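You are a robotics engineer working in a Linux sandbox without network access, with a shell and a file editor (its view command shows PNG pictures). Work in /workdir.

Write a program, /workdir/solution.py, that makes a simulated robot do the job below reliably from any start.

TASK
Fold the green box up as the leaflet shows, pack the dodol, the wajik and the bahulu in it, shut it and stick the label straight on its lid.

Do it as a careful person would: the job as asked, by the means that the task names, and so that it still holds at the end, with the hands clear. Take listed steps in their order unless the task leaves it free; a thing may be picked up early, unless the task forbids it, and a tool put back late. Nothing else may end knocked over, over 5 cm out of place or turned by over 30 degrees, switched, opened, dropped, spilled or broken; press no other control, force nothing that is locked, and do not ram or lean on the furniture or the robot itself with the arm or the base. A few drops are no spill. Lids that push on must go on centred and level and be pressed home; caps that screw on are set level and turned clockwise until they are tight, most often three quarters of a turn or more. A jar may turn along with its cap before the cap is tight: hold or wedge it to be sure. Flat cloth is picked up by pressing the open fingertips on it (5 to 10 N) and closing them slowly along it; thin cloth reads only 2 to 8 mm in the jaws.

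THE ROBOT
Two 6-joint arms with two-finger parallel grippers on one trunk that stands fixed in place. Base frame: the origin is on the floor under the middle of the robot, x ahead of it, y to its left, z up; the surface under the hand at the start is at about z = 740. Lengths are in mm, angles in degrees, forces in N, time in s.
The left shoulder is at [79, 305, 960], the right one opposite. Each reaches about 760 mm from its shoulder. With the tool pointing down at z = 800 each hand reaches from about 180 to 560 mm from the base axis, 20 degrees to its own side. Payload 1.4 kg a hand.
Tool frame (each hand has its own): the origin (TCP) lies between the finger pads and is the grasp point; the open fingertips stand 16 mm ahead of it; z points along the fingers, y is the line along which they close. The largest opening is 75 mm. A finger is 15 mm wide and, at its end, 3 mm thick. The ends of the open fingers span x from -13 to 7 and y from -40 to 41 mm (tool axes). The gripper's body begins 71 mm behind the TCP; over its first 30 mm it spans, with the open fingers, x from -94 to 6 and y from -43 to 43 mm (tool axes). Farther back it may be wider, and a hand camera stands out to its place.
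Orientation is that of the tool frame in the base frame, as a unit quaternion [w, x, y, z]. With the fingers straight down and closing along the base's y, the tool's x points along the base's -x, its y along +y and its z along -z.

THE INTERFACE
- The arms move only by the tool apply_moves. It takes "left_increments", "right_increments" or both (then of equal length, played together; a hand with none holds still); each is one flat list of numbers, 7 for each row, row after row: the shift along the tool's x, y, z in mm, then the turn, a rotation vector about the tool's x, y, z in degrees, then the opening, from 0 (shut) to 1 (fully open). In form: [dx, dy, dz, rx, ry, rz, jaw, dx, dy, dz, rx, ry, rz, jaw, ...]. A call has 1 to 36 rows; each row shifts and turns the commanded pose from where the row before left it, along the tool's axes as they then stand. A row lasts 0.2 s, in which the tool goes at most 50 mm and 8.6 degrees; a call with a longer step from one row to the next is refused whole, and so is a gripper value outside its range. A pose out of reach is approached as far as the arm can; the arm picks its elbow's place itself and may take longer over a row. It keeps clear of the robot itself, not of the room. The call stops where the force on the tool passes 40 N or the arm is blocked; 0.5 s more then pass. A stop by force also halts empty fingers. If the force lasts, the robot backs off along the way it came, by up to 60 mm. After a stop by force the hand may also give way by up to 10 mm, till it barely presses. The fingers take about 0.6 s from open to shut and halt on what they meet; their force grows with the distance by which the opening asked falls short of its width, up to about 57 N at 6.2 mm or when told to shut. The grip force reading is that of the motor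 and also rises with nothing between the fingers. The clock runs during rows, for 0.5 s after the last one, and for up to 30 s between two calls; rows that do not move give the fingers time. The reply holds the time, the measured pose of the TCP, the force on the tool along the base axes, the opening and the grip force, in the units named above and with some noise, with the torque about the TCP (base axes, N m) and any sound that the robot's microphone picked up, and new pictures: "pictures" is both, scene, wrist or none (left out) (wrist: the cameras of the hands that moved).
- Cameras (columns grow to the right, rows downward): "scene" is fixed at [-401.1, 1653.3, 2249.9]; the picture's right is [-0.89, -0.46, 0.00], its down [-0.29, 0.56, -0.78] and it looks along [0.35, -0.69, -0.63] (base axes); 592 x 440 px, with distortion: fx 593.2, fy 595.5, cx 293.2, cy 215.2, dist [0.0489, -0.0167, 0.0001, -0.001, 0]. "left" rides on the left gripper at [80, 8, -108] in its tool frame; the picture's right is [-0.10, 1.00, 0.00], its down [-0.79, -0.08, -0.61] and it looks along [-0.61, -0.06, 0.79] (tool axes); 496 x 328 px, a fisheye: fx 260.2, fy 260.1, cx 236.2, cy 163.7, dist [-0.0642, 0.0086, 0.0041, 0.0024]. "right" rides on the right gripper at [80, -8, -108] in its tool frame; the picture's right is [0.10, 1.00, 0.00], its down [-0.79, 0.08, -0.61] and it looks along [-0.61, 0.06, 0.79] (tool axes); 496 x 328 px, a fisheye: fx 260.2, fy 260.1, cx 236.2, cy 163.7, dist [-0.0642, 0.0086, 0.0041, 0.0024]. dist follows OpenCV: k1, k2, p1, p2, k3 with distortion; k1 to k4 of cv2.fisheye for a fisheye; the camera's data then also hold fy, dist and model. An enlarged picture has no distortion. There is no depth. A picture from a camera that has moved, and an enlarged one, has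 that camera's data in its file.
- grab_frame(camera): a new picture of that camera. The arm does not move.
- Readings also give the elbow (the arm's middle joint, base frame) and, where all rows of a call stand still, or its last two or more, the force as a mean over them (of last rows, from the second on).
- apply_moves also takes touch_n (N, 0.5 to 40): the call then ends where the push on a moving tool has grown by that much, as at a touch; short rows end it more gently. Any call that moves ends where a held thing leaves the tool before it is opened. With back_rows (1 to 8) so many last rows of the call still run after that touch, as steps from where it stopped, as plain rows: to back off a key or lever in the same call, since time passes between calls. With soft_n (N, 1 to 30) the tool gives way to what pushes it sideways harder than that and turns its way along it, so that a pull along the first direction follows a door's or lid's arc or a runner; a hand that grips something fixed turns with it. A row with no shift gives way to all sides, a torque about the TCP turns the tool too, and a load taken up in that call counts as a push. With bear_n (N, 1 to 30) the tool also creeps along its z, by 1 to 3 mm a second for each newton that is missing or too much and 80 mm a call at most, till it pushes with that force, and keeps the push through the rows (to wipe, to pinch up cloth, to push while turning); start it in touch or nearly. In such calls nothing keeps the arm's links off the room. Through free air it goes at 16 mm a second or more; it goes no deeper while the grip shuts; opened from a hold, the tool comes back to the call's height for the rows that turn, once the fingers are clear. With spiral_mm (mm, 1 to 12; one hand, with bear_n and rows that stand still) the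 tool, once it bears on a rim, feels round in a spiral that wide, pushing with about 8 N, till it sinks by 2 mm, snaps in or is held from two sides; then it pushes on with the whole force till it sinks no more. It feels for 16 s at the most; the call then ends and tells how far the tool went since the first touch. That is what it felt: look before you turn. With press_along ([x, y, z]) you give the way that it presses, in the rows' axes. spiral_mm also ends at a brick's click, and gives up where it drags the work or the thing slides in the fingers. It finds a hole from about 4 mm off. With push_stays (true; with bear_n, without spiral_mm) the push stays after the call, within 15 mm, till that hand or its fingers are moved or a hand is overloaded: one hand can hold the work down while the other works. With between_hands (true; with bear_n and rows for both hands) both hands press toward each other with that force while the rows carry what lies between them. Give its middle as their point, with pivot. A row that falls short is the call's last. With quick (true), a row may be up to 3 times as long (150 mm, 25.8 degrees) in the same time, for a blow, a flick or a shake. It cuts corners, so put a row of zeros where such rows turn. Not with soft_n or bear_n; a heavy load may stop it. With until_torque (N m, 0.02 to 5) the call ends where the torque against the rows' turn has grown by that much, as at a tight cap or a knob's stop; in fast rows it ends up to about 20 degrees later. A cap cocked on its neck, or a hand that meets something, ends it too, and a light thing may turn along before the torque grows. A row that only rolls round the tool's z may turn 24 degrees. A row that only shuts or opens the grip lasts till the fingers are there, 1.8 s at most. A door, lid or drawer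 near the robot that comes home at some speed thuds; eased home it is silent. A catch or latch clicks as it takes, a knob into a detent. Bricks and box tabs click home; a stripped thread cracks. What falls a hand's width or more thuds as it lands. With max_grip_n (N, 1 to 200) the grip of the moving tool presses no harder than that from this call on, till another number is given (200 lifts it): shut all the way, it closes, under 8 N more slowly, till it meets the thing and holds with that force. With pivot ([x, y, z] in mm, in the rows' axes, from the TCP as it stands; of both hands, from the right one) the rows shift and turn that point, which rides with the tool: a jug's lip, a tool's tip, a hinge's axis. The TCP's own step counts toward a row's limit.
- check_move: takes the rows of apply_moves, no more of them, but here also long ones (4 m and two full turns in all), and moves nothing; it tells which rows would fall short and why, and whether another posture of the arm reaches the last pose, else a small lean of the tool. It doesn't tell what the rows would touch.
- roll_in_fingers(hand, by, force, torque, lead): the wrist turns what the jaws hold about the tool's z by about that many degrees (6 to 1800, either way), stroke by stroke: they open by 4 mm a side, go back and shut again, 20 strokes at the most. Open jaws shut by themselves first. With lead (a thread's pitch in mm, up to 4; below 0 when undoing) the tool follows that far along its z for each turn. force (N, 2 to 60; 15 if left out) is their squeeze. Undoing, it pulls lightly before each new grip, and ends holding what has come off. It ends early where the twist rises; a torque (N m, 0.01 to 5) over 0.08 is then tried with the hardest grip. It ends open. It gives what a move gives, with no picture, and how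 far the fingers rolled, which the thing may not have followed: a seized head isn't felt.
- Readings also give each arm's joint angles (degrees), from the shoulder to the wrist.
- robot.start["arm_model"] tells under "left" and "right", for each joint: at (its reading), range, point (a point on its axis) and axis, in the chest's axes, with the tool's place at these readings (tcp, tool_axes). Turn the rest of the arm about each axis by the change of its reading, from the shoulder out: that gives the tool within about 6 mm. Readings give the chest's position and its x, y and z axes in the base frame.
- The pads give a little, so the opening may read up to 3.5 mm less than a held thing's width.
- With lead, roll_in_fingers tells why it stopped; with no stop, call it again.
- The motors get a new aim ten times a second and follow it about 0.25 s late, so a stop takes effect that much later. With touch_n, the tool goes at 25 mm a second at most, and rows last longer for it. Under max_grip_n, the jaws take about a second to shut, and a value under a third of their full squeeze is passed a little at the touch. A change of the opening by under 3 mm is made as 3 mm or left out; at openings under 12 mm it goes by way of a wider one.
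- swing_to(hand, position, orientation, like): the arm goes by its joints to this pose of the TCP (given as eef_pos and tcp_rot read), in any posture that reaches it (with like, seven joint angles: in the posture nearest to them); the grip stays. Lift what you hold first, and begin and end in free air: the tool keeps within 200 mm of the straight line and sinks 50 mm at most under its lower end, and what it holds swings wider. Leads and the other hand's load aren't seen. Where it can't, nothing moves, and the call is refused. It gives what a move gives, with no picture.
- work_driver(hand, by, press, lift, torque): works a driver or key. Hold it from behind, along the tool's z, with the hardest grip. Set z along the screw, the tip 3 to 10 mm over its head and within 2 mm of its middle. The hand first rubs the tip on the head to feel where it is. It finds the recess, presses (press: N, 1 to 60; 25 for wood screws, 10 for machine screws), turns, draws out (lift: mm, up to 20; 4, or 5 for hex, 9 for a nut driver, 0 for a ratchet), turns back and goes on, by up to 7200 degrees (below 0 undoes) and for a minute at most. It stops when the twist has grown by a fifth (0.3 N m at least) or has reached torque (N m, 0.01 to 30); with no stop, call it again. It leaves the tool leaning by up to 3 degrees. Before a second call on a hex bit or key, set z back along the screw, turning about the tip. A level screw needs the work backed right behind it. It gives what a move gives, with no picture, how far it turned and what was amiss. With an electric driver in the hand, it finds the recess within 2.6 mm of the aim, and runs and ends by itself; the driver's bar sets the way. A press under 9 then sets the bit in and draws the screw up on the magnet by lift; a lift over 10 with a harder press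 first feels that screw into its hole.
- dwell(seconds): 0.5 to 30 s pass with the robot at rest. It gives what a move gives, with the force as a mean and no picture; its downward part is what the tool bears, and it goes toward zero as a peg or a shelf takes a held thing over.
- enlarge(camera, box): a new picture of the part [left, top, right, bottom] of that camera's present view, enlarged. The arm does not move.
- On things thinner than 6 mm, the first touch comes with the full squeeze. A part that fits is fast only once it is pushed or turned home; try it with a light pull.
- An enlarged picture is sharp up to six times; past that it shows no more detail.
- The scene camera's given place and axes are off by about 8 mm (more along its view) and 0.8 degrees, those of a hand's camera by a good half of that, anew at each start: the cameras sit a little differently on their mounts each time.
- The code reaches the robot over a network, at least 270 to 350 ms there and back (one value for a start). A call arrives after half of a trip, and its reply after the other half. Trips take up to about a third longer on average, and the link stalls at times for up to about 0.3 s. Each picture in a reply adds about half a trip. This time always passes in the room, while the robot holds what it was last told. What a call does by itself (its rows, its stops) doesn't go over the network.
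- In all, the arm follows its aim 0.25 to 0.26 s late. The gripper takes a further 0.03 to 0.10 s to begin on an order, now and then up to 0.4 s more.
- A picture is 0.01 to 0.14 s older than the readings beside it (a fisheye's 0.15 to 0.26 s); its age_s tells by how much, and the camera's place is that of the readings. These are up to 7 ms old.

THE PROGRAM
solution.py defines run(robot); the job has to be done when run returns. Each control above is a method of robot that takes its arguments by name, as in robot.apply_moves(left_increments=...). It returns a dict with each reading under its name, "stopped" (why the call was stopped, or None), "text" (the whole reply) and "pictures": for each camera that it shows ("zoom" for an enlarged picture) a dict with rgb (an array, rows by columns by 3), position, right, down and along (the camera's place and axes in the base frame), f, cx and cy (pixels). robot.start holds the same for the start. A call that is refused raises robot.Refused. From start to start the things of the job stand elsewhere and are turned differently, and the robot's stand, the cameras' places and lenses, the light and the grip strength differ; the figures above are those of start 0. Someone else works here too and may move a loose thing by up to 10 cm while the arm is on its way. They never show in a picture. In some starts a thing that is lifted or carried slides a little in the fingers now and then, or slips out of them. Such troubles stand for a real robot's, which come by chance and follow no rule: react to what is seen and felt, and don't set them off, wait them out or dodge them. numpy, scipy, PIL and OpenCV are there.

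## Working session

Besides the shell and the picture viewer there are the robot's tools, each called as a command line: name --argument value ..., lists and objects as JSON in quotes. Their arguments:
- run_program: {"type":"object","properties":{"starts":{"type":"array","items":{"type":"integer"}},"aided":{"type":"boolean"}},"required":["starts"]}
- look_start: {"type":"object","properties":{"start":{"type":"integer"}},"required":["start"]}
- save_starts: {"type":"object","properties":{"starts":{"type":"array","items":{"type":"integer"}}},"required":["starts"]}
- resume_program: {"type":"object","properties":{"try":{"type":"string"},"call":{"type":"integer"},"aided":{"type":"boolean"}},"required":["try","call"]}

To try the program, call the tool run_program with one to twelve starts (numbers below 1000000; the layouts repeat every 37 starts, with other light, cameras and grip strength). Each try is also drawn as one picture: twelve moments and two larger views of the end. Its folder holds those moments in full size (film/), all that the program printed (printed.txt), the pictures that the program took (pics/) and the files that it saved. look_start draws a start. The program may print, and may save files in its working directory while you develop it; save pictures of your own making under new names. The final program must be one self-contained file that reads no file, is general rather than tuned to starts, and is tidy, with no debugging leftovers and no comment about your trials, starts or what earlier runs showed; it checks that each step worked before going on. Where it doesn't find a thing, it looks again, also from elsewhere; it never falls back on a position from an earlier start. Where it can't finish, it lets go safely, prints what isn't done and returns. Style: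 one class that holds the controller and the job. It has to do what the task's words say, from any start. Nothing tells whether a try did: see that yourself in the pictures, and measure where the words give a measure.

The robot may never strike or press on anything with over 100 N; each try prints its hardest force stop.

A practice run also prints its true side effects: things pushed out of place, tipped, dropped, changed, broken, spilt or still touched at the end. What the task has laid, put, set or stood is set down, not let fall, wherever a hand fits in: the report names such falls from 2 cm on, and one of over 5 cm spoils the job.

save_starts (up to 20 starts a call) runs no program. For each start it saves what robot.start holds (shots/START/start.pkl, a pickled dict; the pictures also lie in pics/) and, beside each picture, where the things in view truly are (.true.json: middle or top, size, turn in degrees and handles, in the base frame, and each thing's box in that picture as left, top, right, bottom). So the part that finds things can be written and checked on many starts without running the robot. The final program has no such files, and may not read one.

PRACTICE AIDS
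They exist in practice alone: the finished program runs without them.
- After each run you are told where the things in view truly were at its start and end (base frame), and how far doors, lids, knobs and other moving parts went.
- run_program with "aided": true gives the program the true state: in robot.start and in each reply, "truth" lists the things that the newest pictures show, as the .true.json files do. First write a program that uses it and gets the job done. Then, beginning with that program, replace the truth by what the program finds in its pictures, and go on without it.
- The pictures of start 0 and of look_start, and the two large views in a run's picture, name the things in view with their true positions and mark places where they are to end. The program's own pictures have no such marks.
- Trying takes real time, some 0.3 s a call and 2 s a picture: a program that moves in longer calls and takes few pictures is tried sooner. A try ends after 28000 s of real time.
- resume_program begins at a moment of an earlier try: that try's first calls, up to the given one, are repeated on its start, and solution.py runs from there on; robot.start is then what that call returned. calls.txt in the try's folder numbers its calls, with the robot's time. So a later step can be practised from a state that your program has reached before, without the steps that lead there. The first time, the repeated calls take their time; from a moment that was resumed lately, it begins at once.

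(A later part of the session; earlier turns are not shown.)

```bash
cd /workdir; for n in 9 46 83 120 194; do echo == $n; grep "look" runs/020_start$n/out.txt | awk '{printf "%s ",$8}'; echo; grep "^\[ *-\?[0-9.]* " runs/020_start$n/out.txt | grep -v t=; grep -v "^ *\(File\|~\|p\.\|self\|try\|raise\|look\|True\|Trace\)" runs/020_start$n/out.txt | grep -v " press [0-9]* t=" | tail -n +3| grep -v "fold\|moved\|free" | cut -c1-170; done
```

```text
== 9
0 1 0 1 6 7 1 22 5 2 15 2 2 0 5 2 3 13 2 6 4 5 17 29 4 2 24 8 5 1 14 22 1 1 26 26 8 3 1 2 3 8 2 2 2 
[ 0.9  0.  -0.4 -4.8 -2.6 -1.   0.1 -0.5 -0.1 -5.7  3.7  0.3 -0.1  0.3  0.1  5.5  2.3  7.5  0.   0.  -0.1  0.5  0.7 -0. ]
[-1.7  1.2  0.2  2.1 -0.  -0.3  0.4 -1.2 -0.2  6.3 -4.3  0.3  0.  -0.2 -0.4  1.3 -0.4 -5.8  0.   0.  -0.1  0.6  1.3  0. ]
[84] lever left inner left (0, -1, 0) press 15 grip 8 t=170.2 | l tip[-200.3    1.3   12.9] err[0.3 1.3 1.8] F[-0.5 -1.  -1.3] w75.0 B311,24,742,-87,0
[86] shut t=174.5 | l tip[-199.1    4.9    5. ] err[-1.6  4.9  3.8] F[-2.1 -1.1 26.3] w69.3 B310,27,742,-87,0
[87] up t=176.8 | l tip[-191.3    1.2   31.2] err[-4.3  1.2  3.4] F[-1.6 -0.1 16.6] w57.0 B310,25,742,-87,0 liw=48.8
[88] rel t=179.7 | l tip[-200.1   -1.4   69.4] err[-0.1 -1.4 -0.1] F[ 1.   0.5 -1.4] w75.0 B309,25,742,-87,0 liw=20.2
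[92] pinch left inner left (0, -1, 0) t=185.0 | l tip[-194.3   -3.1   23.5] err[-1.7 -3.1 -0.1] F[-3.5 -0.6  7.7] w75.0 B309,25,742,-87,0 liw=20.2
[93] shut t=187.0 | l tip[-185.4   -1.9   27.4] err[ 0.6 -1.9 -0.6] F[-0.7 -0.1 -0.1] w43.0 B312,13,742,-87,0 liw=22.1 low=2.8 lwt=1.7
the left hand can't reach there
[104] lever front left (-70, 1, -24) press 15 grip 8 t=207.4 | l tip[ 75.4 -87.1  12.5] err[-0.6 -0.4 -1.1] F[ 0.8 -0.5 -0.7] w75.0 B318,-20,742,-85,0 lwt=1.3
[106] shut t=211.6 | l tip[ 75.5 -83.3  10.7] err[-0.4 -0.   6.8] F[-2.6 -0.7 23.8] w65.8 B316,-21,742,-86,0 lwt=1.2
[107] up t=214.1 | l tip[ 74.5 -67.5  26.1] err[-1.4  5.2 -1.7] F[-3.3 -1.3 16.3] w36.5 B315,-21,742,-86,0
[108] rel t=216.9 | l tip[ 77.2 -82.8  72.5] err[1.3 2.7 0.4] F[ 1.9  1.6 -1. ] w74.9 B316,-22,742,-86,0 lwt=1.2
[114] lever front left (-70, 1, -24) press 15 grip 8 t=223.3 | l tip[ 75.  -87.9  12.6] err[-1.  -1.2 -1.1] F[-1.6 -0.2 -0.3] w74.9 B316,-22,742,-86,0 lwt=1.2
[116] shut t=227.5 | l tip[ 74.5 -82.1  10.3] err[-1.4  1.1  6.4] F[-5.  -2.2 21.7] w63.4 B313,-22,742,-86,0 lwt=1.1
[117] up t=231.2 | l tip[ 74.6 -65.4  18.6] err[-1.3  7.3 -9.2] F[-2.   0.3 13.2] w18.2 B313,-22,742,-86,0 fw=11.0
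[118] rel t=234.2 | l tip[ 74.8 -84.3  73.5] err[-1.2  1.3  1.3] F[-0.9 -0.1 -0.1] w75.0 B313,-22,742,-86,0 fw=11.0 lwt=1.1
[123] lever front left (-70, 1, -24) press 15 grip 8 t=239.4 | l tip[ 76.1 -86.8  12.8] err[ 0.1 -0.2 -0.9] F[-0.6 -0.9 -0.9] w75.0 B313,-22,742,-86,0 fw=11.0 lwt=1.1
    if lever(p, 'front', press, grip, top=42, back=back) > 10: break
<run_path>.Snag: the arm stopped: left hand out of reach, approached as far as the arm canrow 6 (row 6: the arm would meet the robot's body; short by 18.0 mm and 3.0 degr

== 46
0 1 1 1 3 3 2 18 3 5 9 1 3 1 6 1 3 6 5 8 5 6 12 19 4 3 33 20 3 2 12 35 1 1 26 {F}', 
[ 0.8 -0.1  0.1 -4.7 -2.7 -0.9  0.1 -0.5 -0.1 -5.5  3.9 -0.  -0.2 -0.3 -0.2  2.   1.7  5.3  0.   0.  -0.2  0.5  0.8  0.1]
[-1.6  1.1  0.3  1.8 -0.  -0.2  0.4 -1.2 -0.2  6.3 -4.   1.  -0.2  0.1  0.   4.2  0.  -2.3  0.   0.  -0.   0.5  1.3 -0. ]
   STOPPED stopped in row 3 (left hand): the force on the tool passed its limit at 41 N (the readings are from after the stop); the commanded pose is now the measured one
<run_path>.Snag: the arm stopped: stopped in row 3 (left hand): the force on the tool passed its limit at 41 N (the readings are from after the stop); the commanded pose 

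== 83
0 1 1 1 2 0 2 13 6 2 14 2 1 1 3 12 6 1 5 2 4 3 16 20 4 2 29 20 3 2 9 27 1 1 27 62 6 1 1 2 2 1 1 
[ 0.8 -0.3  0.5 -4.9 -2.6 -1.   0.1 -0.5 -0.1 -5.6  3.1  0.4 -0.3 -0.2  0.  -3.5  3.1  3.   0.   0.  -0.2  0.6  0.9 -0. ]
[-1.6  1.   0.3  2.1 -0.  -0.1  0.3 -1.2 -0.2  6.2 -3.9  0.2 -0.1 -0.1  0.1  1.   0.3  3.6  0.   0.  -0.   0.6  1.   0. ]
[83] lever left inner left (0, -1, 0) press 28 grip 15 t=162.9 | l tip[-200.8   -0.    10.7] err[-0.3 -0.  -0.3] F[-0.2  0.1 -0.4] w75.0 B312,25,741,-86,0
[85] shut t=167.1 | l tip[-200.3    0.2    4.8] err[-2.7  0.2  3.6] F[-3.5 -2.5 37.7] w73.2 B311,26,742,-87,0
[86] up t=169.9 | l tip[-174.2   -1.2   21.6] err[12.8 -1.2 -6.2] F[ 2.  -0.6 29.2] w20.0 B311,26,742,-87,0 lwt=0.9
[87] rel t=173.0 | l tip[-199.    -0.6   68.4] err[ 1.1 -0.6 -1.1] F[ 1.3  1.6 -0.9] w74.4 B311,26,742,-87,0 lwt=1.0
[93] lever left inner left (0, -1, 0) press 28 grip 15 t=179.3 | l tip[-199.4    2.    12. ] err[1.1 2.  1. ] F[-0.3 -0.1 -0.4] w74.4 B311,26,742,-87,0 lwt=1.0
[95] shut t=183.6 | l tip[-199.4    0.8    5.2] err[-1.8  0.8  4. ] F[-2.6 -1.6 36.1] w71.2 B310,28,742,-87,0 lwt=1.0
[96] up t=185.8 | l tip[-190.2   -2.    37.9] err[-3.1 -2.  10.1] F[-3.9  0.9 33. ] w61.0 B310,28,742,-87,0 liw=53.4 lwt=0.7
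[97] rel t=188.9 | l tip[-198.7    0.8   70. ] err[1.3 0.8 0.5] F[ 1.3  1.5 -0.9] w74.6 B310,27,742,-87,0 liw=22.8
[101] pinch left inner left (0, -1, 0) t=194.0 | l tip[-191.3   -3.7   22.7] err[ 0.4 -3.7 -1.9] F[-2.7 -0.3  4.2] w74.6 B310,27,742,-87,0 liw=22.8
[102] shut t=195.8 | l tip[-183.5   -2.3   27.7] err[ 1.3 -2.3 -1.1] F[-0.9  0.2 -0.2] w46.8 B312,17,742,-87,0 liw=24.2 low=2.5 lwt=1.5
the left hand can't reach there
[114] lever front right (-70, -1, 0) press 28 grip 15 t=219.9 | r tip[ 68.9 -85.9  12.4] err[-1.1  0.6  1.3] F[-1.6  0.  -0.2] w74.8 B344,-33,742,-90,0 lwt=-0.9
    if lever(p, 'front', press, grip, top=42, back=back) > 10: break
<run_path>.Snag: the arm stopped: right hand out of reach, approached as far as the arm canrow 6 (row 6: the arm would meet the robot's body; short by 13.0 mm and 2.0 deg

== 120
0 1 1 1 6 4 2 51 8 3 18 2 1 1 13 19 3 1 4 3 4 2 12 10 3 3 29 8 4 5 17 39 2 1 23 21 8 2 2 2 3 1 0 
[ 0.7  0.4 -0.3 -5.1 -2.7 -1.2 -0.1 -0.6 -0.1 -5.4  3.7  1.1 -0.1 -0.1  0.1  1.3 -1.6  2.   0.   0.  -0.1  0.6  1.   0. ]
[-1.6  1.3  0.3  2.3 -0.1 -0.2  0.3 -1.3 -0.2  6.1 -4.9 -0.5  0.1 -0.2  0.   2.1 -0.1 -0.2  0.   0.  -0.1  0.6  1.1  0.1]
[84] lever left inner left (0, -1, 0) press 22 grip 6 t=155.6 | l tip[-199.5    3.4   12.8] err[1.  3.4 1.7] F[ 0.6 -0.1 -0.4] w74.6 B311,24,742,-86,0
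[86] shut t=159.6 | l tip[-199.     4.4    6.1] err[-1.5  4.4  4.9] F[-2.7 -2.2 30.6] w72.2 B311,26,742,-87,0
[87] up t=162.0 | l tip[-177.6    0.3   23.2] err[ 9.5  0.3 -4.6] F[ 1.8  0.3 23.5] w31.8 B311,26,742,-87,0 lwt=0.6
[88] rel t=165.0 | l tip[-199.6   -1.2   72.8] err[ 0.5 -1.2  3.3] F[ 0.5  0.2 -0.9] w75.0 B310,26,742,-87,0 lwt=0.7
[94] lever left inner left (0, -1, 0) press 22 grip 6 t=170.8 | l tip[-199.6    2.2   14.5] err[0.9 2.2 3.5] F[ 0.6  0.2 -1.2] w75.0 B310,26,742,-87,0 lwt=0.7
[96] shut t=174.8 | l tip[-198.9    3.3    6.3] err[-1.3  3.3  5.1] F[-3.  -2.2 29.2] w72.6 B310,27,742,-87,0 lwt=0.7
[97] up t=177.1 | l tip[-178.9   -0.5   24.6] err[ 8.2 -0.5 -3.2] F[ 0.4 -0.9 25.2] w35.8 B310,28,742,-87,0 lwt=0.7
[98] rel t=180.1 | l tip[-198.3   -1.9   71.2] err[ 1.7 -1.9  1.7] F[ 0.7  1.4 -0.9] w75.0 B309,28,742,-87,0 lwt=0.7
[104] lever left inner left (0, -1, 0) press 22 grip 6 t=186.0 | l tip[-200.1   -0.    11.4] err[ 0.4 -0.   0.3] F[-0.4  2.  -0.7] w75.0 B309,28,742,-87,0 lwt=0.7
[106] shut t=190.2 | l tip[-200.1   -3.6    5.6] err[-2.6 -3.6  4.4] F[-4.1 -1.9 31.4] w73.0 B309,29,742,-87,0 lwt=0.7
[107] up t=193.0 | l tip[-175.9   -5.4   20.7] err[11.2 -5.4 -7.2] F[ 1.2 -1.3 21.9] w24.6 B309,30,742,-87,0 lwt=0.7
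[108] rel t=196.3 | l tip[-197.7   -2.8   71.7] err[ 2.4 -2.8  2.2] F[ 1.3  1.4 -0.1] w74.6 B309,30,742,-87,0 lwt=0.8
[112] pinch left inner left (0, -1, 0) t=202.4 | l tip[-222.    -1.1   32.6] err[-23.2  -1.1  19. ] F[-22.9  -1.9  23. ] w74.2 B309,30,742,-87,0 lwt=0.8
   STOPPED stopped in row 2 (left hand): the force on the tool passed its limit at 40 N (the readings are from after the stop); the commanded pose is now the measured one
<run_path>.Snag: the arm stopped: stopped in row 2 (left hand): the force on the tool passed its limit at 40 N (the readings are from after the stop); the commanded pose 

== 194
0 1 0 1 6 6 1 27 5 2 17 2 1 2 6 1 4 19 4 7 5 8 15 24 6 4 28 11 5 2 9 38 1 2 21 62 6 5 2 1 5 
[ 0.9  0.1  0.4 -4.7 -2.5 -1.1 -0.2 -0.4 -0.1 -5.8  4.3  0.2 -0.2 -0.2  0.3 -0.   2.6  1.9  0.   0.  -0.3  0.4  0.6 -0. ]
[-1.7  1.   0.3  2.   0.  -0.2  0.4 -1.1 -0.2  6.4 -4.9  0.8 -0.2  0.5  0.1  2.9  0.6 -1.5  0.   0.  -0.1  0.6  1.2  0. ]
[84] lever left inner left (0, -1, 0) press 18 grip 11 t=174.0 | l tip[-197.6    2.6   12.1] err[0.9 2.6 1.1] F[-0.5  1.4 -0.5] w74.9 B311,25,741,-87,0
[86] shut t=182.9 | l tip[-197.8    0.9    5.5] err[-1.3  0.9  4.4] F[-2.7 -2.1 28.6] w69.5 B311,27,742,-87,0
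[87] up t=185.5 | l tip[-189.7   -2.7   33.8] err[-3.9 -2.7  5.3] F[-2.2 -0.5 21.8] w60.4 B311,26,742,-87,0 liw=50.7 lwt=1.4
[88] rel t=188.5 | l tip[-198.8    1.1   70.5] err[-0.8  1.1  1. ] F[0.6 1.  0.3] w74.5 B311,26,742,-87,0 liw=21.3
[92] pinch left inner left (0, -1, 0) t=193.9 | l tip[-194.2   -4.1   22.6] err[-2.  -4.1 -1.5] F[-3.2 -0.1  6.2] w74.5 B311,26,742,-87,0 liw=21.3
[93] shut t=195.8 | l tip[-187.1   -1.5   26.9] err[-1.7 -1.5 -1.5] F[-0.2  0.6 -0.1] w46.7 B312,17,742,-87,0 liw=22.9 low=2.2 lwt=1.5
the left hand can't reach there
[104] lever front left (-70, 1, -24) press 18 grip 11 t=216.2 | l tip[ 77.7 -84.1  14.1] err[1.7 0.6 0.4] F[ 2.7  0.2 -1.3] w74.9 B318,-29,742,-85,0
[106] shut t=220.3 | l tip[ 75.5 -81.2  12.2] err[-0.5  1.1  8.4] F[-4.6 -1.6 26. ] w65.7 B316,-29,742,-85,0
[107] up t=222.6 | l tip[ 74.2 -71.6  33.5] err[-1.7 -0.2  5. ] F[-0.8  0.8 20. ] w50.2 B317,-29,742,-85,0 fw=15.2
   STOPPED stopped in row 3 (left hand): the force on the tool passed its limit at 40 N (the readings are from after the stop); the commanded pose is now the measured one
    if lever(p, 'front', press, grip, top=42, back=back) > 10: break
<run_path>.Snag: the arm stopped: stopped in row 3 (left hand): the force on the tool passed its limit at 40 N (the readings are from after the stop); the commanded pose 
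```

```bash
cd /workdir && ls -la . src ex sim && wc -l src/*.py ex/*.py sim/*.py
```

```text
.:
total 14964
drwxr-xr-x 10 agent agent     4096 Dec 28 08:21 .
drwxr-xr-x 22 root  root      4096 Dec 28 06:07 ..
-rw-r--r--  1 agent agent      926 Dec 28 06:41 an1.py
-rw-r--r--  1 agent agent     2269 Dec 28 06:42 an2.py
-rw-r--r--  1 agent agent      659 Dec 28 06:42 an3.py
-rw-r--r--  1 agent agent     1519 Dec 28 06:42 an4.py
-rw-r--r--  1 agent agent     1141 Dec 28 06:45 an5.py
-rw-r--r--  1 agent agent      585 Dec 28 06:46 an6.py
-rw-r--r--  1 agent agent      901 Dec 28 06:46 an7.py
-rw-r--r--  1 agent agent     3043 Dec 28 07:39 an8.py
-rw-r--r--  1 agent agent     3129 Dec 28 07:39 an9.py
-rw-r--r--  1 agent agent     1393 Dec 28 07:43 an9.txt
-rw-r--r--  1 agent agent 15095339 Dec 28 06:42 cal9.pkl
-rw-r--r--  1 agent agent     1328 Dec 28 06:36 e1.py
-rw-r--r--  1 agent agent     2298 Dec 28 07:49 e10.py
-rw-r--r--  1 agent agent     2358 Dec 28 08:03 e11.py
-rw-r--r--  1 agent agent     1325 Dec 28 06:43 e2.py
-rw-r--r--  1 agent agent     1361 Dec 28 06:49 e3.py
-rw-r--r--  1 agent agent     1074 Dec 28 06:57 e4.py
-rw-r--r--  1 agent agent     1965 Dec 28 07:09 e5.py
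-rw-r--r--  1 agent agent     2398 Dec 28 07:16 e6.py
-rw-r--r--  1 agent agent     2979 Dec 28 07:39 e7.py
-rw-r--r--  1 agent agent     1679 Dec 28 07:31 e8.py
-rw-r--r--  1 agent agent     2575 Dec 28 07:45 e9.py
drwxr-xr-x  2 agent agent     4096 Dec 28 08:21 ex
-rw-r--r--  1 agent agent     5696 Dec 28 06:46 lib0.py
-rw-r--r--  1 agent agent     5678 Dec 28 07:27 lib1.py
-rwxr-xr-x  1 agent agent      281 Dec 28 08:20 mk.sh
-rw-r--r--  1 agent agent      825 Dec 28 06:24 mont.py
drwxr-xr-x  2 agent agent     4096 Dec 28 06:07 pics
drwxr-xr-x 28 agent agent     4096 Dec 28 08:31 runs
drwxr-xr-x 29 agent agent     4096 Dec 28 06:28 shots
drwxr-xr-x  3 agent agent     4096 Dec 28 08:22 sim
-rw-r--r--  1 agent agent    59100 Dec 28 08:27 solution.py
drwxr-xr-x  2 agent agent     4096 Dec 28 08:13 src
drwxr-xr-x  3 agent agent     4096 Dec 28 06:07 start0
-rw-r--r--  1 agent agent      449 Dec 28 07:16 t1.py
drwxr-xr-x  2 agent agent     4096 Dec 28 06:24 v
-rw-r--r--  1 agent agent     2647 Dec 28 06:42 vis0.py

ex:
total 24
drwxr-xr-x  2 agent agent 4096 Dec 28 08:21 .
drwxr-xr-x 10 agent agent 4096 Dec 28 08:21 ..
-rw-r--r--  1 agent agent 3001 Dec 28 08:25 dev.py
-rw-r--r--  1 agent agent 9565 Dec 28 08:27 x1.py

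sim:
total 44
drwxr-xr-x  3 agent agent  4096 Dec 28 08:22 .
drwxr-xr-x 10 agent agent  4096 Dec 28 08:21 ..
-rw-r--r--  1 agent agent   690 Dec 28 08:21 film.py
-rw-r--r--  1 agent agent   706 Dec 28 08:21 go.py
drwxr-xr-x  5 agent agent  4096 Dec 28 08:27 out
-rw-r--r--  1 agent agent   701 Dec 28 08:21 par.py
-rw-r--r--  1 agent agent 17977 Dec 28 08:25 sim.py

src:
total 68
drwxr-xr-x  2 agent agent  4096 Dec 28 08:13 .
drwxr-xr-x 10 agent agent  4096 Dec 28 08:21 ..
-rw-r--r--  1 agent agent  4382 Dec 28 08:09 00_head.py
-rw-r--r--  1 agent agent  3499 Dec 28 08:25 01_const.py
-rw-r--r--  1 agent agent 17288 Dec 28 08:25 10_arm.py
-rw-r--r--  1 agent agent 21365 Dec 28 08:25 20_vision.py
-rw-r--r--  1 agent agent    43 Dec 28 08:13 99_run.py
  141 src/00_head.py
   69 src/01_const.py
  318 src/10_arm.py
  356 src/20_vision.py
    4 src/99_run.py
   47 ex/dev.py
  130 ex/x1.py
    8 sim/film.py
    9 sim/go.py
   11 sim/par.py
  183 sim/sim.py
 1276 total
```

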